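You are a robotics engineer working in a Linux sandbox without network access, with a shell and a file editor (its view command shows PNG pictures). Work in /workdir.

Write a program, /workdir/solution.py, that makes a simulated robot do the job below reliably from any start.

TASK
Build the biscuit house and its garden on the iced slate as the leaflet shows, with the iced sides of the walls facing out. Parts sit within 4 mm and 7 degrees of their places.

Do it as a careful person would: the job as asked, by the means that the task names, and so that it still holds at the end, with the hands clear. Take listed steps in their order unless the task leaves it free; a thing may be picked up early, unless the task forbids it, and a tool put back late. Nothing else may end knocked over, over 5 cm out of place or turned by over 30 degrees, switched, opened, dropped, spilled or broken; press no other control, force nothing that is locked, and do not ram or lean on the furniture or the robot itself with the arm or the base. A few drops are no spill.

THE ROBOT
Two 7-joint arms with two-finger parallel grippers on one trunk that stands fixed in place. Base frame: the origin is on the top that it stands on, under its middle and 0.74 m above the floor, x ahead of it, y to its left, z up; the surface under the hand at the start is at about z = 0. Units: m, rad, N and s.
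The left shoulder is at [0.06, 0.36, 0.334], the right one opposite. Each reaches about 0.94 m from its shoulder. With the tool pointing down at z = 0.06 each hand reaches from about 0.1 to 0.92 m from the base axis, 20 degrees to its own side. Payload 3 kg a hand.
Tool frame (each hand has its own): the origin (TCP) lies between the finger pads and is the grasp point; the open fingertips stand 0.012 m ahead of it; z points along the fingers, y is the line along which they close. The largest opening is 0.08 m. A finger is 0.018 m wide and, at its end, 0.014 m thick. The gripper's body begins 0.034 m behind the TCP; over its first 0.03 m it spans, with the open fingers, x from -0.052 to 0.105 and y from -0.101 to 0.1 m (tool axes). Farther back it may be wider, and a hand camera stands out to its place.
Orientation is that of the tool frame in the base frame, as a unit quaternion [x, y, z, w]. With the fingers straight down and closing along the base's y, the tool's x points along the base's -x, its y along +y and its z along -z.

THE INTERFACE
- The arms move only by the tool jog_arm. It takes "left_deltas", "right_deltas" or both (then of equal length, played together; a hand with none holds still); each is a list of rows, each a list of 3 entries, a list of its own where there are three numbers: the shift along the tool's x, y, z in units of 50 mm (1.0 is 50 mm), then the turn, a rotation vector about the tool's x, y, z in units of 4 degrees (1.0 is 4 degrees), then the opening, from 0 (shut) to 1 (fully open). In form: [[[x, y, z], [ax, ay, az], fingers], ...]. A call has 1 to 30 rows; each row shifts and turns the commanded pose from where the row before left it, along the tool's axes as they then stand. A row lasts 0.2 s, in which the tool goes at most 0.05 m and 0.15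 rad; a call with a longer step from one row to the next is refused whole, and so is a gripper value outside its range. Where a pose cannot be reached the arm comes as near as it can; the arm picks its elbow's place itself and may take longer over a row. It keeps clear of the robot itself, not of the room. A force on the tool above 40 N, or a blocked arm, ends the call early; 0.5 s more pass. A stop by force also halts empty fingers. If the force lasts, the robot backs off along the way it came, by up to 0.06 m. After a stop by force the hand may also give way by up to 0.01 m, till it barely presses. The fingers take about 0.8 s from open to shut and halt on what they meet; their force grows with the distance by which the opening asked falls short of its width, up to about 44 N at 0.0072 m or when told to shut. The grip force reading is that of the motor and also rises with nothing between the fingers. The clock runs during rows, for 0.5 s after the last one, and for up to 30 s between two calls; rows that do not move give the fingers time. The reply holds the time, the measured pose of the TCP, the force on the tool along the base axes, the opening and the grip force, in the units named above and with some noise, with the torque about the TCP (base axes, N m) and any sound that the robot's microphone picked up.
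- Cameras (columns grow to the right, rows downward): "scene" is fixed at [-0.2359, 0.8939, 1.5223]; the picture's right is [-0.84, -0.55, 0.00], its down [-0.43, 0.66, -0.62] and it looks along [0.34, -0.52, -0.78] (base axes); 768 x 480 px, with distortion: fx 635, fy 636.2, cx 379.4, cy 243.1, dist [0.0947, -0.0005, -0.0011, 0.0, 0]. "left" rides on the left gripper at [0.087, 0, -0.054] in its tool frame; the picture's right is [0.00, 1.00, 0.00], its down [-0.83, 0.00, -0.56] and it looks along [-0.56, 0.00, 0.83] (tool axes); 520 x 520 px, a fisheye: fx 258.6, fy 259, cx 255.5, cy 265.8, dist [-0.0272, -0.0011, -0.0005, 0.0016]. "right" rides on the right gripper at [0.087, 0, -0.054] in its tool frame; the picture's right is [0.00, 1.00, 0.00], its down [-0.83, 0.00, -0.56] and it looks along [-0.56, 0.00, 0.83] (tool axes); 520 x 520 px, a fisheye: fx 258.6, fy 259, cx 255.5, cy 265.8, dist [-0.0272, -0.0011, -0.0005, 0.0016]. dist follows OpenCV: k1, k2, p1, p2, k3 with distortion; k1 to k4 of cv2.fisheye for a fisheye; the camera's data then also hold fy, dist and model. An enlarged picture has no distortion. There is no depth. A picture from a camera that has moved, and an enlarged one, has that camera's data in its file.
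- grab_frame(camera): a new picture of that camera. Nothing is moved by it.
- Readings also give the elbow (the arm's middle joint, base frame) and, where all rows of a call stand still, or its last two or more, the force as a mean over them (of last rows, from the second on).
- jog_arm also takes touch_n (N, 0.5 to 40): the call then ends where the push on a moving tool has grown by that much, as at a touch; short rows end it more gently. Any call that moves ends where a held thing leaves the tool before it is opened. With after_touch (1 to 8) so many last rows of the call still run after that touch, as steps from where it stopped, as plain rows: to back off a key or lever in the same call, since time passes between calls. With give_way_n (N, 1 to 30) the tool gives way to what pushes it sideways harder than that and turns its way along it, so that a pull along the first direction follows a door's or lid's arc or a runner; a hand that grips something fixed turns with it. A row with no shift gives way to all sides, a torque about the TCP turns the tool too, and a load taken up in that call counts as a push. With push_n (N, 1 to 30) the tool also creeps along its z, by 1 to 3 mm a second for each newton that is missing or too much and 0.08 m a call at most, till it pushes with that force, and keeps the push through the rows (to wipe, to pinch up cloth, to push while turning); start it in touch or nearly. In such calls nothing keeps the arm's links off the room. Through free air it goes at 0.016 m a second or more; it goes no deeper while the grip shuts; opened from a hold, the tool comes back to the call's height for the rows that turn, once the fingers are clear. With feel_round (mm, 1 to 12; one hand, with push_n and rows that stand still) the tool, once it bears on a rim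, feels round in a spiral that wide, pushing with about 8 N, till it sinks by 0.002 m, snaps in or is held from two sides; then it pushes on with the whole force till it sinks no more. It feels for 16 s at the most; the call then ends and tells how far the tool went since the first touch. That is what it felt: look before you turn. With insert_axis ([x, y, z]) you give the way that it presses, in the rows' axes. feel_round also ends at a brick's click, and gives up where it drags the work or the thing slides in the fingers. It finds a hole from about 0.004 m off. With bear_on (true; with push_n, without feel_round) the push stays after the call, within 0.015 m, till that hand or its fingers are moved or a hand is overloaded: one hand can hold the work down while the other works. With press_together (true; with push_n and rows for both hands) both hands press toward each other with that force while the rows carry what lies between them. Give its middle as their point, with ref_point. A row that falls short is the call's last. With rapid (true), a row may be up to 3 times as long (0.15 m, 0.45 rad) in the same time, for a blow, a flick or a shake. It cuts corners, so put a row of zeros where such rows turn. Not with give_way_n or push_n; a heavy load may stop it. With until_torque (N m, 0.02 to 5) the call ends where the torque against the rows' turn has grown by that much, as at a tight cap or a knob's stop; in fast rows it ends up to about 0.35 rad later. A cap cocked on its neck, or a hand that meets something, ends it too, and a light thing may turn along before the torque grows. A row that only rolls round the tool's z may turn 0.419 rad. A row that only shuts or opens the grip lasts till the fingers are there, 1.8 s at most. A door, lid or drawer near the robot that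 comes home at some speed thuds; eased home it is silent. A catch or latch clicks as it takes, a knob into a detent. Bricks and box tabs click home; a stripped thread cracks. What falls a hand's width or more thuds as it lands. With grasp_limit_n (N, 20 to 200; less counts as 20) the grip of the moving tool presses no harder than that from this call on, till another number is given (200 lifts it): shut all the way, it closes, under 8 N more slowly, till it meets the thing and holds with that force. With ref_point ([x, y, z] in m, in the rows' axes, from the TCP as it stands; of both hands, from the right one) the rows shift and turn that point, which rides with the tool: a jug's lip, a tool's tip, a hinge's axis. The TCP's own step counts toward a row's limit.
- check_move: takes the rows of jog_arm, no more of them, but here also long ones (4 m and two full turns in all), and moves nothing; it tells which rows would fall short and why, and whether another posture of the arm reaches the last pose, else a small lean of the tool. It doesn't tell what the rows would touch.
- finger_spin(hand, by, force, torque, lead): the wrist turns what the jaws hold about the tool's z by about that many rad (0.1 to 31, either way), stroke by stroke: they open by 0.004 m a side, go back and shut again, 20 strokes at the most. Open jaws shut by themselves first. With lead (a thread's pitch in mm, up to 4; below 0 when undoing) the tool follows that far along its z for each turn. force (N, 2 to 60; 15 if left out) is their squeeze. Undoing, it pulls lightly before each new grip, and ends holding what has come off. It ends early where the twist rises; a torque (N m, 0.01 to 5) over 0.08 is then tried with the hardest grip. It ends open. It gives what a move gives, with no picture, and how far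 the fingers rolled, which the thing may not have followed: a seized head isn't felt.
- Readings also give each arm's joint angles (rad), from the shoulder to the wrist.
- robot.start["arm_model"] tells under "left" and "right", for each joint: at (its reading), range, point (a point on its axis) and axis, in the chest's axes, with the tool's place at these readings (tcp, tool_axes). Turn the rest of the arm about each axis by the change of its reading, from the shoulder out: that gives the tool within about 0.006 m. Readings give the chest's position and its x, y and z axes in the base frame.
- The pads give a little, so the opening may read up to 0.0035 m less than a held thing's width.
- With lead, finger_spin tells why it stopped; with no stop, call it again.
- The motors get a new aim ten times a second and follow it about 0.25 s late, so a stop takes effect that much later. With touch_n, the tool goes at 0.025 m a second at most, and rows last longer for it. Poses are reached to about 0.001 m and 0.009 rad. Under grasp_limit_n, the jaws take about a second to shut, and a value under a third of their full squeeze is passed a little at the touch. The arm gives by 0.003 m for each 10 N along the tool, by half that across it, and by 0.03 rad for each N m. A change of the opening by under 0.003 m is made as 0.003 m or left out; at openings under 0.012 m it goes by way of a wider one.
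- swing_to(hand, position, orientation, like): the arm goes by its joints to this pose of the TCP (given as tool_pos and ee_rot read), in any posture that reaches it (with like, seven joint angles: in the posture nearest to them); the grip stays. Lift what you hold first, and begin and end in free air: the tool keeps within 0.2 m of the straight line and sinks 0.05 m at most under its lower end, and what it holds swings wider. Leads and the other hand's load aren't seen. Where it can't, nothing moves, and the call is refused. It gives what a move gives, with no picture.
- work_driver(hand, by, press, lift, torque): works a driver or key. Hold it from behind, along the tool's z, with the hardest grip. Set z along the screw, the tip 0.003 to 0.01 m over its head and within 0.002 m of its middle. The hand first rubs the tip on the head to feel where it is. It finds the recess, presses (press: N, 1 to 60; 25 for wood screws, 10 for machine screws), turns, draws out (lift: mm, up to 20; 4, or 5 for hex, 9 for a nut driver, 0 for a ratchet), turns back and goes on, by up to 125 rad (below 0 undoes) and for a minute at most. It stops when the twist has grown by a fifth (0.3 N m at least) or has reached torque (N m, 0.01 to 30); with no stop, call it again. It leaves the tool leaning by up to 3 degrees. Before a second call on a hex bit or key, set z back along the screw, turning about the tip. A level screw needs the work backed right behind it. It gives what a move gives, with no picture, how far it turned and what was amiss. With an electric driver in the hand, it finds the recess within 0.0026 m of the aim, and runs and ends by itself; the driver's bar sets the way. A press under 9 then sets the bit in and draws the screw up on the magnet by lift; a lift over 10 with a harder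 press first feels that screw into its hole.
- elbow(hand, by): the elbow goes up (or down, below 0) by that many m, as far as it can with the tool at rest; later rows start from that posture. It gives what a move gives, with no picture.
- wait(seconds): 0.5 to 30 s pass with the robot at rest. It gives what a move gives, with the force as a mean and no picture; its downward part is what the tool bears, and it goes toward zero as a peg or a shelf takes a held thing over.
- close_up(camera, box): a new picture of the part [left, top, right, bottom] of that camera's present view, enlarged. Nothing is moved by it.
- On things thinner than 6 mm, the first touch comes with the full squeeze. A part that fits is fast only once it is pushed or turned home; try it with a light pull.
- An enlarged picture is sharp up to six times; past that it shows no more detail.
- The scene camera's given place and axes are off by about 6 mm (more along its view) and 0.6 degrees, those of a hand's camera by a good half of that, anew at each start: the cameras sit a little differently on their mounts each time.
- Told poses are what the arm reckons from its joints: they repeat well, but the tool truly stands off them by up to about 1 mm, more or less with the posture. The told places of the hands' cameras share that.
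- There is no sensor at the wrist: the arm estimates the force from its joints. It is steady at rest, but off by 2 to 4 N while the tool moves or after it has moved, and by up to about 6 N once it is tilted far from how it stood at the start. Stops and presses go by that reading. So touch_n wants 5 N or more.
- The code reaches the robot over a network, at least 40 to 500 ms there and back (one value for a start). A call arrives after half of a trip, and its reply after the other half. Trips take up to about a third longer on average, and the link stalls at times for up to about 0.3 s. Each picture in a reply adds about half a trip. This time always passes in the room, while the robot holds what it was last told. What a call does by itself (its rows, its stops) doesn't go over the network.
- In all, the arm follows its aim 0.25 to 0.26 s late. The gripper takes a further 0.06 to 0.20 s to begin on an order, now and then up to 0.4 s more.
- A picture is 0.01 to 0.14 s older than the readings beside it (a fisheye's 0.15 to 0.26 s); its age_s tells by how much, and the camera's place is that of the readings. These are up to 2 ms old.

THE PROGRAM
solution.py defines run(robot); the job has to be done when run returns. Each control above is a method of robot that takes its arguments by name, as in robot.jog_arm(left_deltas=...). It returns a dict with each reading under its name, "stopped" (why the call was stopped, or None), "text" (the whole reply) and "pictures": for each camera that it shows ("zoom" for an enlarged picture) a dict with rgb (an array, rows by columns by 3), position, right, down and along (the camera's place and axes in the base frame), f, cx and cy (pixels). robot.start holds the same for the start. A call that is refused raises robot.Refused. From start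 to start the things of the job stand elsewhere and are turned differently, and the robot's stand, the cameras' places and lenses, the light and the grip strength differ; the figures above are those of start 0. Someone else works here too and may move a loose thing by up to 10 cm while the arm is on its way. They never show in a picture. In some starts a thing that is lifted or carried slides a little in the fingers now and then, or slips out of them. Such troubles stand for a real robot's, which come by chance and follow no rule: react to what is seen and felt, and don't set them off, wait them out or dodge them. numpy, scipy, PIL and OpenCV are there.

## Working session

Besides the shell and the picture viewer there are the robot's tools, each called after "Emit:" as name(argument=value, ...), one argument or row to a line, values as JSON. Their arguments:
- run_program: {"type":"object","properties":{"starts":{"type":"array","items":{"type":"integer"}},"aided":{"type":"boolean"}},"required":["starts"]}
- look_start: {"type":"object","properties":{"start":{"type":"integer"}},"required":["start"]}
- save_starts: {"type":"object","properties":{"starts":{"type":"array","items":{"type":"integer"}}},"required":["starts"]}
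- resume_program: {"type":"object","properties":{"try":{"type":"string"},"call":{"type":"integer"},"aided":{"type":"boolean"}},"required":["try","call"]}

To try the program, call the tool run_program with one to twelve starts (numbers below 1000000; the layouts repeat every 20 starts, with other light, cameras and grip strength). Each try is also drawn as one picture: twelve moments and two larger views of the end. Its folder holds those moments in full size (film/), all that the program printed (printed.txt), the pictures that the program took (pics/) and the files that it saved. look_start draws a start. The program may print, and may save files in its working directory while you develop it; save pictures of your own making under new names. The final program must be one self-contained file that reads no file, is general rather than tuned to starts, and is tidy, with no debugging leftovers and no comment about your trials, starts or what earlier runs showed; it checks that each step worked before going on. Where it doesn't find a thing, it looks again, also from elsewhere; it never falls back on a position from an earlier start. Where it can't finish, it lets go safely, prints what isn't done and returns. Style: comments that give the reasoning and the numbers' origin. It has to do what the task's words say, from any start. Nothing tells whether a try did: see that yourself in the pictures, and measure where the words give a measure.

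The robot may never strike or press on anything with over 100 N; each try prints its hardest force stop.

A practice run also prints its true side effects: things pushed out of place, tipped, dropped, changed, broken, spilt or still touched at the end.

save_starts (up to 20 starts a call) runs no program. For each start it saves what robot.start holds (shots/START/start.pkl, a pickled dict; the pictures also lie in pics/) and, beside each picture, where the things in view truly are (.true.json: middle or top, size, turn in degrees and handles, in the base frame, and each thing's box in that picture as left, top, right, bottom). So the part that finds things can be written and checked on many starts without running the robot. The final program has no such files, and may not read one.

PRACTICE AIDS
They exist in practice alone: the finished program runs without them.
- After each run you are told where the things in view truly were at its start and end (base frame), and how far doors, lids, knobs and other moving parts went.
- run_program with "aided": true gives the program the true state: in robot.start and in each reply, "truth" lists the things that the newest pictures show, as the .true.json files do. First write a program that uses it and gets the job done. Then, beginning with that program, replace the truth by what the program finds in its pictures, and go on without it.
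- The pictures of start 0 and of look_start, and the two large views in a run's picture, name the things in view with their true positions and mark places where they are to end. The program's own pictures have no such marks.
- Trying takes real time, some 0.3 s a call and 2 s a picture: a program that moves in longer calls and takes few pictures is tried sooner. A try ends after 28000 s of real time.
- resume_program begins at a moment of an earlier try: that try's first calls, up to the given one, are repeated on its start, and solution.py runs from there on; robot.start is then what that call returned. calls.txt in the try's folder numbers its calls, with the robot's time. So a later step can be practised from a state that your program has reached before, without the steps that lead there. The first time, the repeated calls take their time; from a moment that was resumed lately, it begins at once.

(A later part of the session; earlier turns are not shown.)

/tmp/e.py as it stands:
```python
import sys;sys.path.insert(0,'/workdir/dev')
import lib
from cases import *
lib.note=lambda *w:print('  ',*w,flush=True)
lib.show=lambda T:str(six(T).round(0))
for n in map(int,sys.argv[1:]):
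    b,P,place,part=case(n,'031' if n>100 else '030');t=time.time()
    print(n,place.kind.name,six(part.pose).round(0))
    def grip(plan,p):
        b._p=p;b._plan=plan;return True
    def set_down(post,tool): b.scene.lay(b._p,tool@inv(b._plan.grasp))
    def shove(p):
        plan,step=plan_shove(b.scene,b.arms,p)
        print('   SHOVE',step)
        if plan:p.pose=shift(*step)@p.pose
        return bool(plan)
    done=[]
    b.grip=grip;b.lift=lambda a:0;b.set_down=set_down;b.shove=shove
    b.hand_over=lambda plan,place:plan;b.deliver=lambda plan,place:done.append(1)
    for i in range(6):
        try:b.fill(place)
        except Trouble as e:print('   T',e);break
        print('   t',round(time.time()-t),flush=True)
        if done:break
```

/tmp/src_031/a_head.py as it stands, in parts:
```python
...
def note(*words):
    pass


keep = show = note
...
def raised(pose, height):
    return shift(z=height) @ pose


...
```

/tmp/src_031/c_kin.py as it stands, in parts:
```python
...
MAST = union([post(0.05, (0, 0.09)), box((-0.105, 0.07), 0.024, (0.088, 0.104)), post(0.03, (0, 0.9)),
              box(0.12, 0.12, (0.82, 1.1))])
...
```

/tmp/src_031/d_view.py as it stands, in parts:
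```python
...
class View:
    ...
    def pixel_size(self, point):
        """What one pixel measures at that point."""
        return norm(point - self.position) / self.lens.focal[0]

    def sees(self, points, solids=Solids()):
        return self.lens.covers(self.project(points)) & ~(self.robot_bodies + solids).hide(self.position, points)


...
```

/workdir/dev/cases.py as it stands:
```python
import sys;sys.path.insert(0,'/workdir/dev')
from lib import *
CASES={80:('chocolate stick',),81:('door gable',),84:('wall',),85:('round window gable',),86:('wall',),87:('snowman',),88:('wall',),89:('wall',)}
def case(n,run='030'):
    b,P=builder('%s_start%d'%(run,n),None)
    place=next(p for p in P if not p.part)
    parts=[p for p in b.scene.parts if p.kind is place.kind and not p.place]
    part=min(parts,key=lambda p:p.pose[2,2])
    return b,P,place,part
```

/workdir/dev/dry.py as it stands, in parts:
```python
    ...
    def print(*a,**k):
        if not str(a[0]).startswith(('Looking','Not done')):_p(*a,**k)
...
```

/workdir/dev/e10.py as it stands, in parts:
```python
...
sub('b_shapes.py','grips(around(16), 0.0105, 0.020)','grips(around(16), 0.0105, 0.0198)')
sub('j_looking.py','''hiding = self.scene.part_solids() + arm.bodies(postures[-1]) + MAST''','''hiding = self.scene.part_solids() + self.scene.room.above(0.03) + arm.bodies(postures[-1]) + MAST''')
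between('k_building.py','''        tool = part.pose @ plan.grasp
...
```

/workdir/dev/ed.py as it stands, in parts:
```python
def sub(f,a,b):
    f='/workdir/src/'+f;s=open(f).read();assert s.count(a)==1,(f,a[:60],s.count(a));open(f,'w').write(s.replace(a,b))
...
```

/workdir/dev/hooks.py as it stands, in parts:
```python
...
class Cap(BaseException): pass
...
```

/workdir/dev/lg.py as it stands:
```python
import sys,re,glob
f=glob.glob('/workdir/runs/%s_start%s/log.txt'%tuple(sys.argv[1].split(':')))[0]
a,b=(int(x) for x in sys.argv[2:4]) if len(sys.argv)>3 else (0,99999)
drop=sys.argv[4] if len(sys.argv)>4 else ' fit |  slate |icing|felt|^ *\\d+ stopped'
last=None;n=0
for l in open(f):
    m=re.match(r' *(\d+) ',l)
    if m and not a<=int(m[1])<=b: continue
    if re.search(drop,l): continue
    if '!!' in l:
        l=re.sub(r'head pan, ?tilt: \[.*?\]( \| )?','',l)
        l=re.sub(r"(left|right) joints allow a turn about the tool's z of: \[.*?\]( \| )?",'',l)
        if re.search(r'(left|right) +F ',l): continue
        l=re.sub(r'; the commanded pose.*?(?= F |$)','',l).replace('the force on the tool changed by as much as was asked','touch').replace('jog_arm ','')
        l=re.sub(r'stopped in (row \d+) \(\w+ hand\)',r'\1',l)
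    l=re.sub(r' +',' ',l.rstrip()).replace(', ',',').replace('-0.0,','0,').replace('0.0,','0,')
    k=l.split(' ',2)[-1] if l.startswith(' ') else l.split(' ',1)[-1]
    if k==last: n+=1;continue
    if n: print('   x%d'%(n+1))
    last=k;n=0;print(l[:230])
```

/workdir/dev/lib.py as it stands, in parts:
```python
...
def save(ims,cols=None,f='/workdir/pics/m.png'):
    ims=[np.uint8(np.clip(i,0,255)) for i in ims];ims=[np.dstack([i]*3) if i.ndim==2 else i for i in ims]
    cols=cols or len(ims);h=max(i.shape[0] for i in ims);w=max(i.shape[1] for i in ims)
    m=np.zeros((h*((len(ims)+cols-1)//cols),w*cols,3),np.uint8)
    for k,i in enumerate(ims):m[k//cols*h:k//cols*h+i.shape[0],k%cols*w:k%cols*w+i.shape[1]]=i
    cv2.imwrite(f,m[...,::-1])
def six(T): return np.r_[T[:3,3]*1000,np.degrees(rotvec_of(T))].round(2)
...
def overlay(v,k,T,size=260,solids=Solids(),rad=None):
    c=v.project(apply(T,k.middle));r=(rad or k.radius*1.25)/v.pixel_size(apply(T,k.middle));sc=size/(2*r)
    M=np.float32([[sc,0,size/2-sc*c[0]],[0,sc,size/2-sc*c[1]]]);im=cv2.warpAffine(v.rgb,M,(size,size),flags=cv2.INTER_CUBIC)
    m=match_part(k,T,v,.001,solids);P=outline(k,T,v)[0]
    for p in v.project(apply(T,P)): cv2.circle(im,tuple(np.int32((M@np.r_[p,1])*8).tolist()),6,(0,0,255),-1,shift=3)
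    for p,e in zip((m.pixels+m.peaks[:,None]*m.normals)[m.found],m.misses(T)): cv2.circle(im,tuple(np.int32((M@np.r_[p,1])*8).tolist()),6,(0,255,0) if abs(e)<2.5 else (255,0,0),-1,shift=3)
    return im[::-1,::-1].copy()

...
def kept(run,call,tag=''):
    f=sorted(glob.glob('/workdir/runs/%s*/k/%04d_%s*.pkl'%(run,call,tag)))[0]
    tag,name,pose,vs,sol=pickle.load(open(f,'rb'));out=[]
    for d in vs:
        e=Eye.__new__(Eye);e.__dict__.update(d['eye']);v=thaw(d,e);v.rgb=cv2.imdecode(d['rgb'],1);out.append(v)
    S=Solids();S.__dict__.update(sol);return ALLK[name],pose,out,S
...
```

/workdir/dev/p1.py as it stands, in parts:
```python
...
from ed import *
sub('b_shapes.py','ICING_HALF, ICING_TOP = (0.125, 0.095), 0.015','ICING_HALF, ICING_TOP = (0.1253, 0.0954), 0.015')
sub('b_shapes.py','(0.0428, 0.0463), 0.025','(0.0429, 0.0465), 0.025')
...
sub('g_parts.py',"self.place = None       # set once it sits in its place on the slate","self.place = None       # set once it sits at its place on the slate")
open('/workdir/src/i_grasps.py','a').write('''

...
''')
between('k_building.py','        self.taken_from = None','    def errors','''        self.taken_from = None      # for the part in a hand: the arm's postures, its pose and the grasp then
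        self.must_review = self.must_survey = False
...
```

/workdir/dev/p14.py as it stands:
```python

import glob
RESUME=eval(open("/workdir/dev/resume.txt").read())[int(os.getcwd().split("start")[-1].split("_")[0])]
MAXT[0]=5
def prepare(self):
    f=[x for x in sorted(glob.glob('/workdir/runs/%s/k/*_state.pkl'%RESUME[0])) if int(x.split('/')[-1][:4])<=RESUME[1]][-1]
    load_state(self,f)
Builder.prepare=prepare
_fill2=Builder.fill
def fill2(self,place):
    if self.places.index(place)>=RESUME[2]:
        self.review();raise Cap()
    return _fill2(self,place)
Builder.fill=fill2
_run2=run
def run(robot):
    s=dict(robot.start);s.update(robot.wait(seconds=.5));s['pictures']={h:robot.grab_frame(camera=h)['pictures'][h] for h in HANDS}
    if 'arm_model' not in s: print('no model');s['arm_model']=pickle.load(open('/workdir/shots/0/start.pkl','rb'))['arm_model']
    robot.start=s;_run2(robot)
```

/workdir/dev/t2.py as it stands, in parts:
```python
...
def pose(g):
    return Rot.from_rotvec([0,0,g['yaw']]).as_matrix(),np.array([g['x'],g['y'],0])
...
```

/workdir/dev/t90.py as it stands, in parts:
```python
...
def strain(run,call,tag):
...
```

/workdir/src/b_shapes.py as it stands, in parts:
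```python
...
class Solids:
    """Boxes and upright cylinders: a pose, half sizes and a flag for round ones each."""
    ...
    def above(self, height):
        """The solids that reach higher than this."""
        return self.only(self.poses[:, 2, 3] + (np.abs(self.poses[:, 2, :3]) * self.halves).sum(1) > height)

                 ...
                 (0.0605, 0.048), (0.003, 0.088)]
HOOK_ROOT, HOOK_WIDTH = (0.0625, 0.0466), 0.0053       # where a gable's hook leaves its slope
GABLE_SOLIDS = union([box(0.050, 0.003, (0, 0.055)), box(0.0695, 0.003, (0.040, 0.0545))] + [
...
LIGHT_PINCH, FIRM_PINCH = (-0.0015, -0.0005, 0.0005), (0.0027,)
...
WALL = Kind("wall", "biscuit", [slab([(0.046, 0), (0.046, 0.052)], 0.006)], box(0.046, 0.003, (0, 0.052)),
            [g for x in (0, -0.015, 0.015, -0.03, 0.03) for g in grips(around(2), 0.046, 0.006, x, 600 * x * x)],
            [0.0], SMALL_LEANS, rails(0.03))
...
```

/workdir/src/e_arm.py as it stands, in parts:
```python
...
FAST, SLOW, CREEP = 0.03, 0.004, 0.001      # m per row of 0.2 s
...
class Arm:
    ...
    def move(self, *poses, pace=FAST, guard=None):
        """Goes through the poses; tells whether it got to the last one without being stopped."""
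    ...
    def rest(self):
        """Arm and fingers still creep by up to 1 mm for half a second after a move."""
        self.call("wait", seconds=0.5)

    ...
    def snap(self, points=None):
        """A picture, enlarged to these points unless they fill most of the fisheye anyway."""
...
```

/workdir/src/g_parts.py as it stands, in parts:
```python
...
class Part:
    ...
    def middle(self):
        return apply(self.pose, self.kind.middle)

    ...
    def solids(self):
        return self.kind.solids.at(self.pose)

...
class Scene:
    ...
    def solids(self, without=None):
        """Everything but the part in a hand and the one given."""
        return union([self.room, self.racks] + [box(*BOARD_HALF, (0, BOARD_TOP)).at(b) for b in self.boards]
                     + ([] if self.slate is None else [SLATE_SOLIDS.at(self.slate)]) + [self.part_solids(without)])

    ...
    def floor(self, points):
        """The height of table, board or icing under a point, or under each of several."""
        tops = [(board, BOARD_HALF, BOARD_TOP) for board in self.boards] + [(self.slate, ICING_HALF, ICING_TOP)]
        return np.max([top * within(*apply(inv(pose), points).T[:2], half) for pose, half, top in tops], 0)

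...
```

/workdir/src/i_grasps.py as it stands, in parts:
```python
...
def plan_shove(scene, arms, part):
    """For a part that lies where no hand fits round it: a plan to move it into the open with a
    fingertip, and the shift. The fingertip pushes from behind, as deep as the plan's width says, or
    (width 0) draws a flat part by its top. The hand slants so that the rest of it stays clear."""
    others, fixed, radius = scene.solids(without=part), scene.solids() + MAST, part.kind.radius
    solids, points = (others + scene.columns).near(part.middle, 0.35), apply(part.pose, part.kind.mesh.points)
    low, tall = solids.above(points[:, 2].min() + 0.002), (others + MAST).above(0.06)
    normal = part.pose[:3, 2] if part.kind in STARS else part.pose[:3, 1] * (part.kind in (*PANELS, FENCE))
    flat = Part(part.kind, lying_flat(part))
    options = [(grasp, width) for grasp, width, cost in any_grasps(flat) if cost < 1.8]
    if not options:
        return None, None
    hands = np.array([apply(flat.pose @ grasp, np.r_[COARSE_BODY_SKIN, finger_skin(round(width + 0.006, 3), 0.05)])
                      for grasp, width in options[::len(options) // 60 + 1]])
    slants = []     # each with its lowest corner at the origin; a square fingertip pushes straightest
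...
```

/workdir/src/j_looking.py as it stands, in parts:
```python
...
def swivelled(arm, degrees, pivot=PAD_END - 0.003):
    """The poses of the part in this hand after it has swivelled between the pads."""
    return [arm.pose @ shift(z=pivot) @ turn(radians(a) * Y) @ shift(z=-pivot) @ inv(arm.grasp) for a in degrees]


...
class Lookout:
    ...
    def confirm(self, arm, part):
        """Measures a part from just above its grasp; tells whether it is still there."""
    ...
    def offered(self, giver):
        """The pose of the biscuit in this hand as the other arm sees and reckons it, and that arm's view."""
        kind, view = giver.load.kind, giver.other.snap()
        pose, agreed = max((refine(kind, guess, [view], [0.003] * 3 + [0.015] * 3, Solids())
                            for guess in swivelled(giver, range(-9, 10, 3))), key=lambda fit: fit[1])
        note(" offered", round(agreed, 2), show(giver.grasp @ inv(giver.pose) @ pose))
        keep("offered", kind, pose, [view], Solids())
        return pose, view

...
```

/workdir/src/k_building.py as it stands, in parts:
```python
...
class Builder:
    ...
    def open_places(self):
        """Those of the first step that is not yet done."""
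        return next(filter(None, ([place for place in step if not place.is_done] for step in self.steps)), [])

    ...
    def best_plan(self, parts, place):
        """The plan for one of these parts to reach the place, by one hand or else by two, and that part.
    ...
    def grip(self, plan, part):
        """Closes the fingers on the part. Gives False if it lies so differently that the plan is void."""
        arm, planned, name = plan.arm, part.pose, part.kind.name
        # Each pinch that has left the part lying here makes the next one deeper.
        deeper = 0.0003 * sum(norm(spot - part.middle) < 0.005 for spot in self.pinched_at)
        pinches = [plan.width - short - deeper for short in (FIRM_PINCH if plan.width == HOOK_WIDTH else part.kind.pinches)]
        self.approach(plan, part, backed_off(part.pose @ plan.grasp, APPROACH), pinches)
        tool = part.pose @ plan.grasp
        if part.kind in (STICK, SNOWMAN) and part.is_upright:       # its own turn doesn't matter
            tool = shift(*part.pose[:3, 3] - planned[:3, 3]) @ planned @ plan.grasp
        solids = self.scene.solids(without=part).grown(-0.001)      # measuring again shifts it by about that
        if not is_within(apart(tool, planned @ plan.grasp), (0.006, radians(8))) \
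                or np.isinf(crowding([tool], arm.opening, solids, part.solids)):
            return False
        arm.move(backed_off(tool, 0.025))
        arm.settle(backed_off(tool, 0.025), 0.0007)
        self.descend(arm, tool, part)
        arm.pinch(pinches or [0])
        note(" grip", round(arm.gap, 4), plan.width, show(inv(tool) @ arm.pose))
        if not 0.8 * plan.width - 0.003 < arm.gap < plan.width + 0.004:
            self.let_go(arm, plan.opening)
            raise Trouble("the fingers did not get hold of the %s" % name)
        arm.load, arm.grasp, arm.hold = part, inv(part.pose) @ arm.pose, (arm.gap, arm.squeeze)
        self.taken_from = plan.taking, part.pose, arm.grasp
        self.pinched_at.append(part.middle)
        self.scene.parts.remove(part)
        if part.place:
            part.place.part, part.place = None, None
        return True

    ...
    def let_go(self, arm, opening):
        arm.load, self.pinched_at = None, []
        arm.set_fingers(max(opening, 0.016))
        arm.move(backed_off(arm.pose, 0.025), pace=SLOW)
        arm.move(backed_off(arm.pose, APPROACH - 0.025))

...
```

```bash
cd /workdir && export OMP_NUM_THREADS=1; python dev/lg.py 037:67 0 300 'slate|watcher|remeasure|held|confirm' | cut -c1-150 | head -24; python dev/t90.py 037_start67; sed -n 18,34p runs/037_start67/trace.txt | awk '{print $1,$2,$4}' | tr '\n' ';'; cat > /tmp/f.py <<'EOF'
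import sys;sys.path.insert(0,'/workdir/dev')
from cases import *
b,P,place,part=case(69,'034');print(six(part.pose).round(0))
k,T,vs,S=kept('034_start69',456,'survey')
vs=sorted((v for v in vs if v.sees(part.middle[None])[0]),key=lambda v:v.pixel_size(part.middle))[:3]
save([overlay(v,WALL,part.pose,420,rad=.13) for v in vs],3)
EOF
python /tmp/f.py
```

```text
 0 cwd /workdir/runs/037_start67 layout 7
 0 == FILL round window gable clock 0 real 146
 0 PLAN round window gable left 0.66 [68.8 8.0 55.6 82.4 -42.9 42.9]
 10 exact 1 [0. 0. 0.1 0.1]
 15 pinch 0.0026 0.0049 7.9
 15 grip 0.0049 0.0053 [-0.4 -0.1 0.0 -0.1 -0.2 0.1]
 15 OFFER round window gable left 0.66 [68.8 8.0 55.6 82.4 -42.9 42.9] [-59.2 0.0 50.3 0.0 140.0 0.0]
 23 TAKE 0.6 [68.7 8.0 55.2 82.4 -43.1 42.8] [-59.2 0.0 50.3 0.0 140.0 0.0]
 25 offered 0.93 [3.2 1.3 -5.7 2.4 -0.1 -1.2]
 28 offered 0.92 [6.5 1.4 -2.8 1.9 -0.1 -0.8]
 30 pinch 0 0.0053 19.7
 30 took 0.0053 [0.7 -0.0 -1.4 -0.4 -0.5 0.2]
 54 seated round window gable [0.2 0.0 0.4 -0.4 -0.0 -0.0]
 59 loose 0.69 0.79 [3.9 -0.8 -2.7 -0.7 0.4 -0.5]
 59 JUDGE round window gable [-0.3 -0.0 -0.2 -0.1 1.5 -0.1] [0.0009 0.0267] True
 59 == FILL door gable clock 320.2 real 311
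 59 PLAN door gable left 0.58 [0.6 0.0 82.9 -0.0 -170.0 0.0]
 68 pinch 0 0.0046 18.9
 68 grip 0.0046 0.006 [0.2 -0.7 0.3 0.3 0.1 -0.0]
 88 !! left row 7: touch F [-0.7,-0.4,1.2] gap 0.0046
 88 stopped left stopped in row 7 (left hand): the force on the tool changed by as much as was asked; the commanded pose now lies on the row's line,as
 89 !! left the left tool went since the first touch: [0.0006,-0.0012,-0.007] F [1.9,-0.1,3.7] gap 0.0049
 89 felt ['chest position: [0,-0.0001,0.334]','chest axes: [[1.0,0,0.0],[0,1.0,0.0],[0,0,1.0]]']
 91 seated door gable [10.1 0.2 2.9 0.3 -5.9 0.3]
037_start67 229 round window gable 4 0.82 strain % [-5.1  0.5] dir -35
037_start67 229 door gable 4 0.88 strain % [-0.9 -0.6] dir 8
18 246.8 swing_to;19 248.7 swing_to;20 250.4 swing_to;21 255.5 jog_arm;22 256.3 swing_to;23 258.9 swing_to;24 259.9 wait;25 259.9 grab_frame;26 264.6 jog_arm;27 265.7 wait;28 265.7 grab_frame;29 268.6 jog_arm;30 271.0 jog_arm;31 272.6 jog_arm;32 274.4 jog_arm;33 275.5 jog_arm;34 277.3 jog_arm;[313. 231.  14. 102.   0.  -0.]
```

View /workdir/pics/m.png

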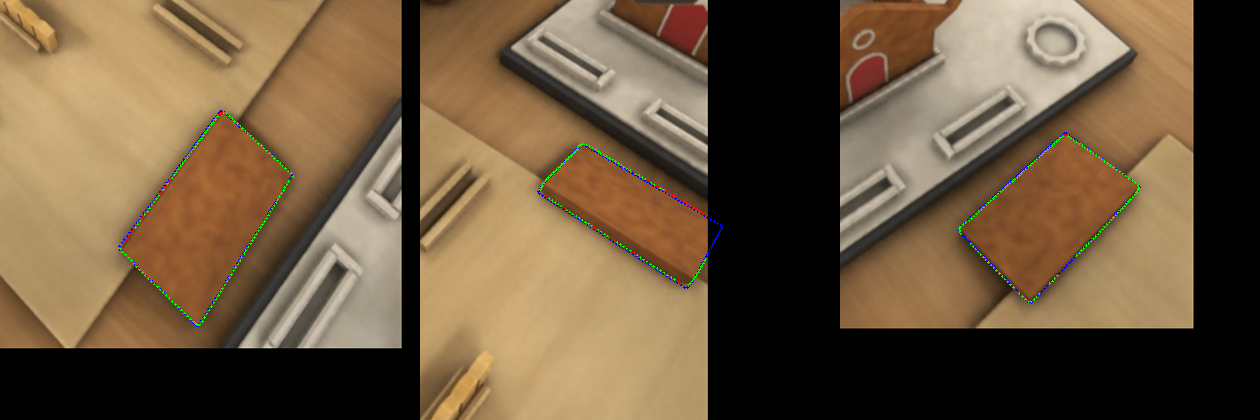

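```bash
cd /workdir && export OMP_NUM_THREADS=1 && cat > /tmp/ed3.py <<'EOF'
import sys;sys.path.insert(0,'/workdir/dev')
from ed import *
sub('i_grasps.py','''    low, tall = solids.above(points[:, 2].min() + 0.002), (others + MAST).above(0.06)''','''    # A board on whose edge the part leans is no obstacle: it slides up there.
    low = solids.above(max(points[:, 2].min(), scene.floor(points).max()) + 0.002)
    tall = (others + MAST).above(0.06)''')
EOF
python /tmp/ed3.py; sh dev/mk.sh; sed -i "s/case(n,'031' if n>100 else '030')/case(n,'031' if n>100 else '030' if n>=80 else '034')/; s/if plan:p.pose=shift(\*step)@p.pose/if plan:\n            p.pose=shift(*step)@p.pose\n            if len(set(b.scene.floor(apply(p.pose,p.kind.mesh.points))))==1 or b.scene.floor(p.middle)>0:p.pose=lying_flat(p)\n            b.scene.lay(p,p.pose)/" /tmp/e.py; (timeout 500 python /tmp/e.py 84 86 88 89 > /tmp/o1 2>&1 &); timeout 500 python /tmp/e.py 69 81 85 117| cut -c1-140; cat /tmp/o1 | cut -c1-140
cat > dev/p15.py <<'EOF'

def build(self):
    global FIRM_PINCH
    place=self.open_places()[0];part=next(p for p in self.scene.parts if p.kind is place.kind and not p.place)
    for short in (.0004,.0008,.0012,.0012,.0016,.0016,.002):
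        FIRM_PINCH=(short,)
        plan,_=self.best_plan([part],place) if short==.0004 else (plan,0);arm=plan.arm
        note('SHORT',short)
        try:
            if not self.grip(plan,part): note('void');continue
            T=arm.pose;arm.load=None
            arm.rest();note('  after',arm.gap,arm.squeeze)
            arm.move(raised(T,.02),pace=SLOW);arm.move(raised(T,.05));arm.rest()
            v=arm.snap();keep('up',part.kind,arm.pose@inv(arm.grasp),[v],Solids());note('  up',arm.gap,arm.squeeze)
            arm.move(raised(T,.02));arm.move(T,pace=SLOW);self.scene.parts.append(part);self.let_go(arm,.016)
        except Trouble as e: note('T',e)
    self.lookout.confirm(arm,part);raise Cap()
Builder.build=build
EOF
cat dev/p14.py dev/p15.py > /tmp/p.py; sh dev/mk.sh /tmp/p.py
```

```text
69 wall [313. 231.  14. 102.   0.  -0.]
   SHOVE [0.0212 0.0212 0.    ]
   t 15
   PLAN wall left 5.13 [  38.   13.   26.  -30. -110.  110.]
   t 22
81 door gable [334. 191.  12. -38.  39. -85.]
   PLAN door gable left 1.76 [ 69.  -8.  56. -82. -43. -43.]
   t 8
85 round window gable [410. 284.  15. -52.  77. -86.]
   PLAN round window gable right 2.07 [-69.  -8.  56. -49. -94. -94.]
   t 7
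117 round window gable [ 340. -118.   21.  101.   11.    9.]
   STAGE round window gable right 3.59 [0.345 0.302 0.018] [-68.  10.  54.  30. -80.  96.]
   t 14
   PLAN round window gable right 2.13 [ 69.  10.  56.  82. -43.  43.]
   t 21
84 wall [ 365.   22.   43.  -35. -102. -114.]
   STAGE wall right 0.77 [0.387 0.272 0.018] [-21.   9.  26.  90.  -6.  -6.]
   t 14
   PLAN wall left 2.86 [-38.  11.  26.  88.  24.  24.]
   t 23
86 wall [354. 137.  29. -67.  73. -72.]
   SHOVE [0.   0.15 0.  ]
   t 20
   PLAN wall left 3.69 [  38.  -11.   26.   30. -110. -110.]
   t 31
```

Emit:
resume_program(
  try="034_start67",
  call=122,
)

```text
start 67: the program ran to its end; ended at 446 s after 157 calls; force stops 0; side effects: none; picture: runs/038_start67/film.png
truly, at the start (base frame, m): iced slate middle [0.318, 0.052, 0.014], turned -28.0 degrees; door gable middle [0.395, 0.402, 0.054], turned -90.0 degrees; biscuit wall middle [0.395, 0.273, 0.036], turned -90.0 degrees; biscuit roof middle [0.42, -0.165, 0.031], turned -90.0 degrees; biscuit fence middle [0.325, 0.438, 0.026], turned -90.0 degrees; round window gable middle [0.46, 0.402, 0.054], turned -90.0 degrees; biscuit wall middle [0.46, 0.273, 0.036], turned -90.0 degrees; biscuit roof middle [0.42, -0.26, 0.031], turned -90.0 degrees; biscuit fence middle [0.325, 0.358, 0.026], turned -90.0 degrees; wafer roll middle [0.259, 0.395, 0.024], turned 0.0 degrees; sugar snowman middle [0.261, 0.268, 0.034], turned 44.0 degrees; chocolate stick middle [0.46, -0.345, 0.046], turned -90.0 degrees; large star biscuit middle [0.28, -0.16, 0.016], turned -90.0 degrees; medium star biscuit middle [0.237, -0.427, 0.006], turned 137.0 degrees; small star biscuit middle [0.264, -0.229, 0.016], turned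 -63.0 degrees; tiny star biscuit middle [0.269, -0.342, 0.016], turned 16.0 degrees
truly, at the end (base frame, m): iced slate middle [0.318, 0.052, 0.014], turned -28.0 degrees; biscuit wall middle [0.398, 0.273, 0.036], turned -90.0 degrees; biscuit roof middle [0.42, -0.165, 0.031], turned -90.0 degrees; biscuit fence middle [0.325, 0.438, 0.026], turned -90.0 degrees; round window gable middle [0.387, 0.112, 0.026], turned 126.0 degrees; biscuit wall middle [0.46, 0.273, 0.036], turned -90.0 degrees; biscuit roof middle [0.42, -0.26, 0.031], turned -90.0 degrees; biscuit fence middle [0.325, 0.358, 0.026], turned -90.0 degrees; wafer roll middle [0.259, 0.395, 0.024], turned 0.0 degrees; sugar snowman middle [0.261, 0.268, 0.034], turned 44.0 degrees; chocolate stick middle [0.46, -0.345, 0.046], turned -90.0 degrees; large star biscuit middle [0.28, -0.16, 0.016], turned -90.0 degrees; medium star biscuit middle [0.237, -0.427, 0.006], turned 137.0 degrees; small star biscuit middle [0.264, -0.229, 0.016], turned -63.0 degrees; tiny star biscuit middle [0.269, -0.342, 0.016], turned 16.0 degrees; meringue tip middle [0.338, -0.394, 0.017], turned 60.0 degrees
dev cap
```

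```bash
cd /workdir && export OMP_NUM_THREADS=1; tail -n +11 /tmp/o1 | cut -c1-120; python dev/lg.py 038:67 0 300 'slate|watcher|remeasure|held|exact| grip' | cut -c1-150 | head -50; cat > /tmp/g.py <<'EOF'
import sys;sys.path.insert(0,'/workdir/dev')
from t90 import *
R=sys.argv[1];ims=[]
for f in sorted(glob.glob('/workdir/runs/%s/k/*confirm*'%R)): ims+=strain(R,int(os.path.basename(f)[:4]),'confirm')
ups=[]
for f in sorted(glob.glob('/workdir/runs/%s/k/*_up_*'%R)):
    k,T,vs,S=kept(R,int(os.path.basename(f)[:4]),'up');ups.append(overlay(vs[0],k,T,300))
save(ups,4)
EOF
python /tmp/g.py 038_start67
```

```text
88 wall [340. 238.  13.  59.  64.  78.]
   STAGE wall left 4.67 [0.394 0.403 0.018] [ -34.   10.   27.  -28. -116.  103.]
   t 14
   PLAN wall left 3.81 [-38.  11.  26.  88.  24.  24.]
   t 23
89 wall [394. 175.  17. -81.  64. -85.]
   STAGE wall left 0.73 [0.395 0.402 0.018] [ -21.   -9.   26.    8. -124. -124.]
   t 15
   PLAN wall left 3.85 [-38. -11.  26.  30. 110. 110.]
   t 25
 0 cwd /workdir/runs/038_start67 layout 7
 0 SHORT 0.0004
 9 confirm round window gable 0.74 0.92 [-1.3 -1.0 0.1 -0.4 -0.0 -0.8]
 13 pinch 0.0049 0.0053 3.7
 14 after 0.0056 5.0
 18 up 0.0056 5.5
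 23 SHORT 0.0008
 54 confirm round window gable 0.66 0.84 [0.2 -1.0 -1.1 0.7 -0.1 -0.0]
 60 pinch 0.0045 0.0053 5.1
 61 after 0.0053 5.2
 65 up 0.0053 5.0
 70 SHORT 0.0012
 82 confirm round window gable 0.35 0.6 [0.3 -0.8 -0.9 -0.3 1.4 -0.5]
 88 pinch 0.0041 0.0046 0.0
 89 after 0.0046 0.0
 93 up 0.0046 0.2
 98 SHORT 0.0012
 107 confirm round window gable 0.1 0.28 [0.9 -0.1 0.4 2.9 1.9 3.1]
 107 T the round window gable is no longer where it was seen
 107 SHORT 0.0016
 120 confirm round window gable 0.12 0.32 [-0.6 -0.1 2.3 3.7 3.5 2.2]
 120 T the round window gable is no longer where it was seen
 120 SHORT 0.0016
 134 confirm round window gable 0.13 0.33 [0.2 0.3 2.4 3.5 3.2 2.7]
 134 T the round window gable is no longer where it was seen
 134 SHORT 0.002
 153 confirm round window gable 0.13 0.33 [-0.8 0.2 2.3 4.1 3.5 2.2]
 153 T the round window gable is no longer where it was seen
 154 confirm round window gable 0.1 0.28 [0.3 1.0 2.4 1.8 3.1 1.5]
 154 CAP
 154 END real 195 cpu 10 MB 249
038_start67 9 round window gable 1 0.94 strain % [-0.3  2.2] dir -36
038_start67 54 round window gable 1 0.9 strain % [-0.9  3.1] dir -34
038_start67 82 round window gable 1 0.94 strain % [-5.   2.5] dir -33
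038_start67 107 round window gable 1 0.39 strain % [1.4 3.8] dir -36
038_start67 120 round window gable 1 0.82 strain % [-3.1  6.9] dir -57
038_start67 134 round window gable 1 0.49 strain % [-1.4  3.3] dir -78
038_start67 153 round window gable 1 0.72 strain % [-3.7  6. ] dir -74
038_start67 154 round window gable 1 0.96 strain % [-4.3  4.7] dir -44
```

View /workdir/pics/m.png

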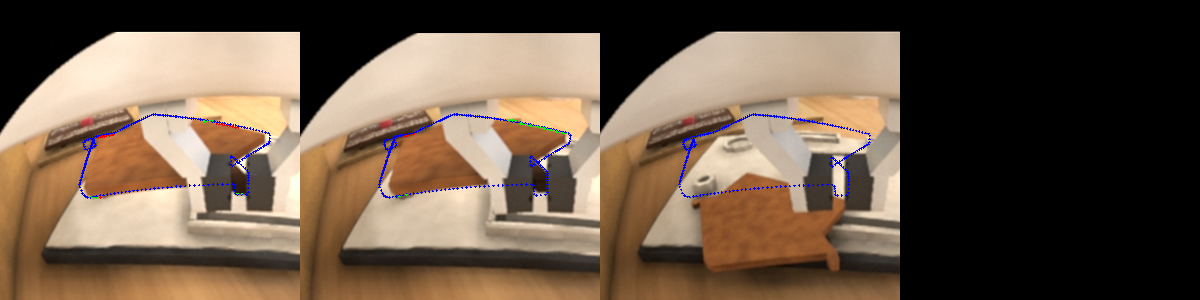

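```bash
cd /workdir && export OMP_NUM_THREADS=1 && cat > /tmp/ed4.py <<'EOF'
import sys;sys.path.insert(0,'/workdir/dev')
from ed import *
sub('b_shapes.py','(0.0625, 0.0466), 0.0053','(0.0625, 0.0466), 0.0056')
sub('k_building.py','(FIRM_PINCH if plan.width == HOOK_WIDTH','(LIGHT_PINCH if plan.width == HOOK_WIDTH')
sub('j_looking.py','swivelled(giver, range(-9, 10, 3))','swivelled(giver, range(-21, 22, 3))')
EOF
python /tmp/ed4.py; echo "{67:('034_start67',122,1),63:('034_start63',180,2),65:('034_start65',153,2),68:('034_start68',246,2)}" > dev/resume.txt; sh dev/mk.sh dev/p14.py
```

```text
(no output)
```

Emit:
resume_program(
  try="034_start67",
  call=122,
)

```text
start 67: the program ran to its end; ended at 378 s after 103 calls; force stops 0; side effects: none; picture: runs/039_start67/film.png
truly, at the start (base frame, m): iced slate middle [0.318, 0.052, 0.014], turned -28.0 degrees; door gable middle [0.395, 0.402, 0.054], turned -90.0 degrees; biscuit wall middle [0.395, 0.273, 0.036], turned -90.0 degrees; biscuit roof middle [0.42, -0.165, 0.031], turned -90.0 degrees; biscuit fence middle [0.325, 0.438, 0.026], turned -90.0 degrees; round window gable middle [0.46, 0.402, 0.054], turned -90.0 degrees; biscuit wall middle [0.46, 0.273, 0.036], turned -90.0 degrees; biscuit roof middle [0.42, -0.26, 0.031], turned -90.0 degrees; biscuit fence middle [0.325, 0.358, 0.026], turned -90.0 degrees; wafer roll middle [0.259, 0.395, 0.024], turned 0.0 degrees; sugar snowman middle [0.261, 0.268, 0.034], turned 44.0 degrees; chocolate stick middle [0.46, -0.345, 0.046], turned -90.0 degrees; large star biscuit middle [0.28, -0.16, 0.016], turned -90.0 degrees; medium star biscuit middle [0.237, -0.427, 0.006], turned 137.0 degrees; small star biscuit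 middle [0.264, -0.229, 0.016], turned -63.0 degrees; tiny star biscuit middle [0.269, -0.342, 0.016], turned 16.0 degrees
truly, at the end (base frame, m): iced slate middle [0.318, 0.052, 0.014], turned -28.0 degrees; door gable middle [0.396, 0.436, 0.054], turned -90.0 degrees; biscuit wall middle [0.398, 0.273, 0.036], turned -90.0 degrees; biscuit roof middle [0.42, -0.165, 0.031], turned -90.0 degrees; biscuit fence middle [0.325, 0.438, 0.026], turned -90.0 degrees; round window gable middle [0.317, 0.139, 0.06], turned 152.0 degrees; biscuit wall middle [0.46, 0.273, 0.036], turned -90.0 degrees; biscuit roof middle [0.42, -0.26, 0.031], turned -90.0 degrees; biscuit fence middle [0.325, 0.358, 0.026], turned -90.0 degrees; wafer roll middle [0.259, 0.395, 0.024], turned 0.0 degrees; sugar snowman middle [0.261, 0.268, 0.034], turned 44.0 degrees; chocolate stick middle [0.46, -0.345, 0.046], turned -90.0 degrees; large star biscuit middle [0.28, -0.16, 0.016], turned -90.0 degrees; medium star biscuit middle [0.237, -0.427, 0.006], turned 137.0 degrees; small star biscuit middle [0.264, -0.229, 0.016], turned -63.0 degrees; tiny star biscuit middle [0.269, -0.342, 0.016], turned 16.0 degrees
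dev cap
```

Emit:
resume_program(
  try="034_start65",
  call=153,
)

```text
start 65: the program ran to its end; ended at 1114 s after 419 calls; force stops 1, the hardest at 40 N; side effects: none; picture: runs/040_start65/film.png
truly, at the start (base frame, m): iced slate middle [0.339, -0.048, 0.014], turned 91.0 degrees; door gable middle [0.395, 0.302, 0.054], turned -90.0 degrees; biscuit wall middle [0.395, 0.173, 0.036], turned -90.0 degrees; biscuit roof middle [0.42, -0.265, 0.031], turned -90.0 degrees; biscuit fence middle [0.325, 0.338, 0.026], turned -90.0 degrees; round window gable middle [0.46, 0.302, 0.054], turned -90.0 degrees; biscuit wall middle [0.46, 0.173, 0.036], turned -90.0 degrees; biscuit roof middle [0.42, -0.36, 0.031], turned -90.0 degrees; biscuit fence middle [0.325, 0.258, 0.026], turned -90.0 degrees; wafer roll middle [0.259, 0.295, 0.024], turned 0.0 degrees; sugar snowman middle [0.243, 0.164, 0.034], turned 28.0 degrees; chocolate stick middle [0.46, -0.445, 0.046], turned -90.0 degrees; large star biscuit middle [0.266, -0.25, 0.016], turned -73.0 degrees; medium star biscuit middle [0.28, -0.393, 0.016], turned -90.0 degrees; small star biscuit middle [0.264, -0.323, 0.016], turned -147.0 degrees; tiny star biscuit middle [0.235, -0.529, 0.006], turned -132.0 degrees
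truly, at the end (base frame, m): iced slate middle [0.339, -0.048, 0.014], turned 91.0 degrees; door gable middle [0.446, -0.213, 0.02], turned -25.0 degrees; biscuit wall middle [0.391, 0.172, 0.036], turned -90.0 degrees; biscuit roof middle [0.429, -0.266, 0.031], turned -89.0 degrees; biscuit fence middle [0.325, 0.338, 0.026], turned -90.0 degrees; round window gable middle [0.263, -0.09, 0.06], turned -89.0 degrees; biscuit wall middle [0.46, 0.173, 0.036], turned -90.0 degrees; biscuit roof middle [0.42, -0.36, 0.031], turned -90.0 degrees; biscuit fence middle [0.325, 0.258, 0.026], turned -90.0 degrees; wafer roll middle [0.258, 0.295, 0.024], turned 0.0 degrees; sugar snowman middle [0.243, 0.164, 0.034], turned 28.0 degrees; chocolate stick middle [0.46, -0.445, 0.046], turned -90.0 degrees; large star biscuit middle [0.266, -0.25, 0.016], turned -73.0 degrees; medium star biscuit middle [0.28, -0.393, 0.016], turned -90.0 degrees; small star biscuit middle [0.264, -0.323, 0.016], turned -147.0 degrees; tiny star biscuit middle [0.219, -0.549, 0.006], turned -108.0 degrees
Looking again: the other hand did not get hold of the door gable.
Looking again: the door gable slipped out of the fingers.
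Looking again: the door gable slipped out of the fingers.
Looking again: no grasp suits the door gable.
Looking again: no grasp suits the door gable.
Stopped: no grasp suits the door gable.
dev cap
```

```bash
cd /workdir && export OMP_NUM_THREADS=1; for r in 039:67 040:65; do python dev/lg.py $r 0 300 'slate|watcher|remeasure|held|confirm|cwd|PLAN' | cut -c1-120 | head -22; done; python dev/t90.py 039_start67 040_start65
```

```text
 0 == FILL round window gable clock 0 real 2
 16 exact 3 [-0.2 -0.2 -0.1 -0.1]
 22 pinch 0.0071 0.008 0.0
 24 pinch 0.0060999999999999995 0.0066 0.1
 26 pinch 0.0051 0.0056 3.6
 26 grip 0.0056 0.0056 [-0.7 0.1 0.1 -0.3 0.2 0.3]
 26 OFFER round window gable left 0.66 [68.8 8.0 55.6 82.4 -42.9 42.9] [-59.2 0.0 50.3 0.0 140.0 0.0]
 34 TAKE 0.61 [68.4 7.9 55.1 82.0 -43.1 43.1] [-59.2 0.0 50.3 0.0 140.0 0.0]
 36 offered 0.95 [3.4 -3.9 -1.4 -1.6 -0.2 2.0]
 39 offered 0.99 [2.7 -3.4 -1.1 -1.6 -0.1 2.9]
 41 pinch 0 0.0053 19.3
 41 took 0.0053 [0.2 0.3 -0.3 -0.1 0.0 0.0]
 65 seated round window gable [0.1 0.1 3.8 -0.4 -3.0 0.4]
 76 seated round window gable [-0.4 -0.7 1.3 -0.2 -1.8 0.1]
 81 JUDGE round window gable [-0.6 -0.4 -1.0 0.4 0.0 0.2] [0.0014 0.0075] True
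 100 JUDGE round window gable [-0.2 -0.5 -1.1 0.0 -0.1 -0.1] [0.0012 0.0026] True
 100 CAP
 100 END real 213 cpu 28 MB 249
 0 == FILL door gable clock 0 real 3
 33 exact 6 [-0.1 -0.1 -0.1 -0.1]
 41 pinch 0.0071 0.008 0.1
 43 pinch 0.0060999999999999995 0.006 0.1
 45 pinch 0.0051 0.0056 3.6
 45 grip 0.0056 0.0056 [-0.0 -0.4 1.0 0.2 0.1 0.0]
 45 OFFER door gable right 1.98 [-68.8 -10.5 55.6 -49.0 -94.2 -94.2] [59.2 -0.0 50.3 -169.1 0.0 61.6]
 53 TAKE 0.68 [-69.1 -9.5 55.3 -48.8 -94.2 -93.9] [59.2 -0.0 50.3 -169.1 0.0 61.6]
 55 offered 0.18 [-1.1 16.8 1.2 7.5 0.1 4.9]
 58 offered 0.28 [-2.7 35.8 6.3 17.4 0.2 12.3]
 60 pinch 0 0.0 23.9
 60 took 0.0 [0.2 0.5 0.1 -0.2 -0.1 -0.3]
 62 TROUBLE the other hand did not get hold of the door gable
 73 JUDGE round window gable [0.2 -0.1 -1.0 0.2 -0.1 0.2] [0.0011 0.0047] True
 73 == FILL door gable clock 415.0 real 150
 73 SET DOWN door gable
 125 fit wall 0.68 [0.4603 0.1731 0.0096] True
 125 fit medium star 0.62 [ 0.2803 -0.3927 0.0088] True
 125 fit small star 0.62 [ 0.2646 -0.3224 0.0089] True
 125 fit large star 0.6 [ 0.2663 -0.2494 0.0088] True
 125 fit door gable 0.56 [0.3506 0.2617 0.0137] True
 125 fit tiny star 0.55 [ 0.2354 -0.5282 -0.0009] True
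039_start67 100 round window gable 4 0.94 strain % [-0.8  0.1] dir -46
list index out of range
040_start65 384 round window gable 4 0.99 strain % [-0.1 -0.1] dir 52
list index out of range
```

```bash
cd /workdir && export OMP_NUM_THREADS=1; python dev/lg.py 040:65 45 420 'slate|watcher|remeasure|held|cwd| fit|JUDGE|icing|exact|fallen|pinch 0.00[67]' | cut -c1-170 | sed -n 8,50p; sed -n 46,55p runs/040_start65/trace.txt | sed 's/  */ /g' | awk '{print $1,$2,$4,$5,$6,$7,$8,$9,$10,$11,$(NF-4),$(NF-3),$(NF-2),$(NF-1),$NF}'; echo; sed -n 27,56p runs/039_start67/trace.txt | sed 's/  */ /g' | awk '{print $1,$2,$4,$5,$6,$7,$8,$9,$10,$11}' | grep -v "wait\|grab"; cat > /tmp/g.py <<'EOF'
import sys;sys.path.insert(0,'/workdir/dev')
from lib import *
ims=[]
for R in ('040_start65','039_start67'):
  for f in sorted(glob.glob('/workdir/runs/%s/k/*offered*'%R))[:2]:
    k,T,vs,S=kept(R,int(os.path.basename(f)[:4]),'offered');ims.append(overlay(vs[0],k,T,330,rad=.2))
save(ims,4)
EOF
python /tmp/g.py
```

```text
 60 took 0.0 [0.2 0.5 0.1 -0.2 -0.1 -0.3]
 62 TROUBLE the other hand did not get hold of the door gable
 73 == FILL door gable clock 415.0 real 150
 73 SET DOWN door gable
 125 == FILL door gable clock 507.9 real 258
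 125 PLAN door gable right 2.14 [-68.8 -10.5 55.6 -82.4 42.9 42.9]
 136 confirm door gable 0.66 0.87 [0.6 1.1 0.5 -1.1 0.4 0.4]
 146 pinch 0.0051 0.0056 4.1
 146 grip 0.0056 0.0056 [-0.2 0.5 -0.9 -0.2 0.1 -0.2]
 146 OFFER door gable right 2.14 [-68.8 -10.5 55.6 -82.4 42.9 42.9] [59.2 -0.0 50.3 -169.1 0.0 61.6]
 149 SLIP at swing_to right [416.7 -318.5 409.5 -164.2 50.0 -28.8] other [-20.8 986.1 456.2 -134.0 117.8 2.5] clock 568.6
 149 TROUBLE the door gable slipped out of the fingers
 199 == FILL door gable clock 673.3 real 414
 199 SHOVE door gable right 1.46 [0.071 0.071 0. ] [311.8 -447.4 38.5 -23.5 -163.9 -17.2] 0.08
 203 confirm door gable 0.85 0.98 [-0.8 -1.0 -0.1 0.8 0.2 -0.4]
 205 !! right row 12: touch F [-1.4,1.8,3.7] gap 0.08
 205 stopped right stopped in row 12 (right hand): the force on the tool changed by as much as was asked; the commanded pose now lies on the row's line,as far along as th
 205 touch [0.3 -0.4 -0.7 0.0 0.0 0.0]
 206 !! right row 8: the force on the tool passed its limit at 40 N (the readings are from after the stop) F [0.2,2.4,1.5] gap 0.08
 206 stopped right stopped in row 8 (right hand): the force on the tool passed its limit at 40 N (the readings are from after the stop); the commanded pose is now the mea
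 257 == FILL door gable clock 803.1 real 548
 257 PLAN door gable right 2.43 [-68.8 10.5 55.6 49.0 -94.2 94.2]
 266 confirm door gable 0.71 0.98 [0.0 -0.5 -1.2 1.4 0.5 -0.8]
 275 pinch 0.0051 0.0057 2.7
 275 grip 0.0057 0.0056 [-0.1 -0.7 -0.3 0.1 0.3 -0.3]
 275 OFFER door gable right 2.43 [-68.8 10.5 55.6 49.0 -94.2 94.2] [59.2 -0.0 50.3 -169.1 0.0 61.6]
 278 SLIP at swing_to right [467.1 -243.7 184.7 155.8 -45.6 9.9] other [375.3 406.0 288.5 115.7 137.7 0.2] clock 841.5
 278 TROUBLE the door gable slipped out of the fingers
 326 == FILL door gable clock 922.8 real 667
 326 TROUBLE no grasp suits the door gable
 371 == FILL door gable clock 1017.8 real 768
 371 TROUBLE no grasp suits the door gable
 416 == FILL door gable clock 1112.8 real 873
 416 TROUBLE no grasp suits the door gable
 417 CAP
 417 END real 893 cpu 235 MB 382
46 349.7 jog_arm right [392.5 339.9 54.1 170.3 48.1 14.9] 0.0057 [-1.1, -1.0, 0.3] []
47 351.9 jog_arm right [391.7 339.6 239.6 170.3 48.1 14.9] 0.0057 [0.0, -1.6, 1.0] []
48 355.7 swing_to right [358.5 -32.4 486.3 -173.0 32.6 -15.9] 0.0056 [-0.3, -0.7, 0.0] []
49 360.3 swing_to right [379.8 -32.4 222.0 -20.9 -160.0 -65.9] 0.0058 [1.3, -2.6, 2.7] []
50 365.6 jog_arm left [-21.7 986.1 456.2 -134.0 117.7 2.9] 0.0305 [0.7, -1.1, 0.3] []
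51 366.6 swing_to right [379.9 -32.4 220.9 -20.9 -160.0 -65.9] 0.0058 [1.5, -2.8, 2.5] []
52 370.4 swing_to left [516.3 698.2 487.7 56.9 147.4 17.0] 0.0305 [0.6, 0.7, -0.4] []
53 374.0 swing_to left [480.9 86.2 327.3 135.3 -0.3 0.1] 0.0305 [0.2, -0.2, -0.5] []
54 375.2 wait left [481.7 86.5 327.3 135.3 -0.3 0.0] 0.0305 [-0.3, -0.8, 0.3] []
55 375.2 grab_frame left [481.7 86.5 327.3 135.3 -0.3 0.0] 0.508 -2.761] None 0.0305 None

27 257.1 jog_arm left [367.7 170.4 59.2 -150.9 -86.9 4.4]
28 259.1 jog_arm left [366.8 171.4 239.9 -150.9 -86.9 4.4]
29 264.9 swing_to left [422.2 55.0 251.3 -165.5 -56.7 -23.1]
30 266.8 swing_to left [451.5 43.7 185.0 166.7 11.4 -1.7]
31 268.5 swing_to left [500.9 30.7 221.3 134.0 -17.6 7.5]
32 273.5 jog_arm right [374.2 -404.5 288.4 115.5 -137.9 -0.5]
33 274.3 swing_to left [499.7 30.5 221.1 134.1 -18.1 7.2]
34 276.8 swing_to right [398.5 -86.9 326.7 0.4 166.2 69.1]
37 282.8 jog_arm right [400.2 -52.4 286.6 -3.2 165.1 69.1]
40 287.1 jog_arm right [400.2 -31.7 266.0 -3.2 164.8 69.8]
41 290.0 jog_arm right [399.7 -32.0 266.2 -3.9 164.6 69.9]
42 291.6 jog_arm left [499.9 30.6 220.7 134.1 -18.1 7.2]
43 293.1 jog_arm left [499.4 44.8 234.3 134.1 -18.1 7.2]
44 294.1 jog_arm left [499.3 87.4 277.0 134.1 -17.9 7.6]
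45 295.9 jog_arm right [400.3 -45.9 280.0 -3.8 164.8 70.0]
46 296.9 jog_arm right [399.7 -89.6 321.5 -3.8 164.9 69.8]
47 302.3 swing_to left [527.9 189.9 213.1 -168.5 39.9 -5.0]
48 304.1 swing_to left [556.9 278.2 355.6 -117.9 27.8 -7.1]
49 308.7 swing_to left [341.1 513.2 403.5 -43.9 172.2 0.9]
50 312.0 swing_to right [369.2 110.2 240.5 -156.0 39.0 56.8]
51 314.8 jog_arm left [341.2 513.2 403.4 -43.7 172.2 0.9]
52 319.8 swing_to left [363.7 405.5 199.0 123.1 103.5 -28.5]
54 320.9 close_up left [363.7 405.4 199.1 123.0 103.5 -28.6]
56 323.2 jog_arm right [367.3 113.1 102.6 -157.6 39.2 55.2]
```

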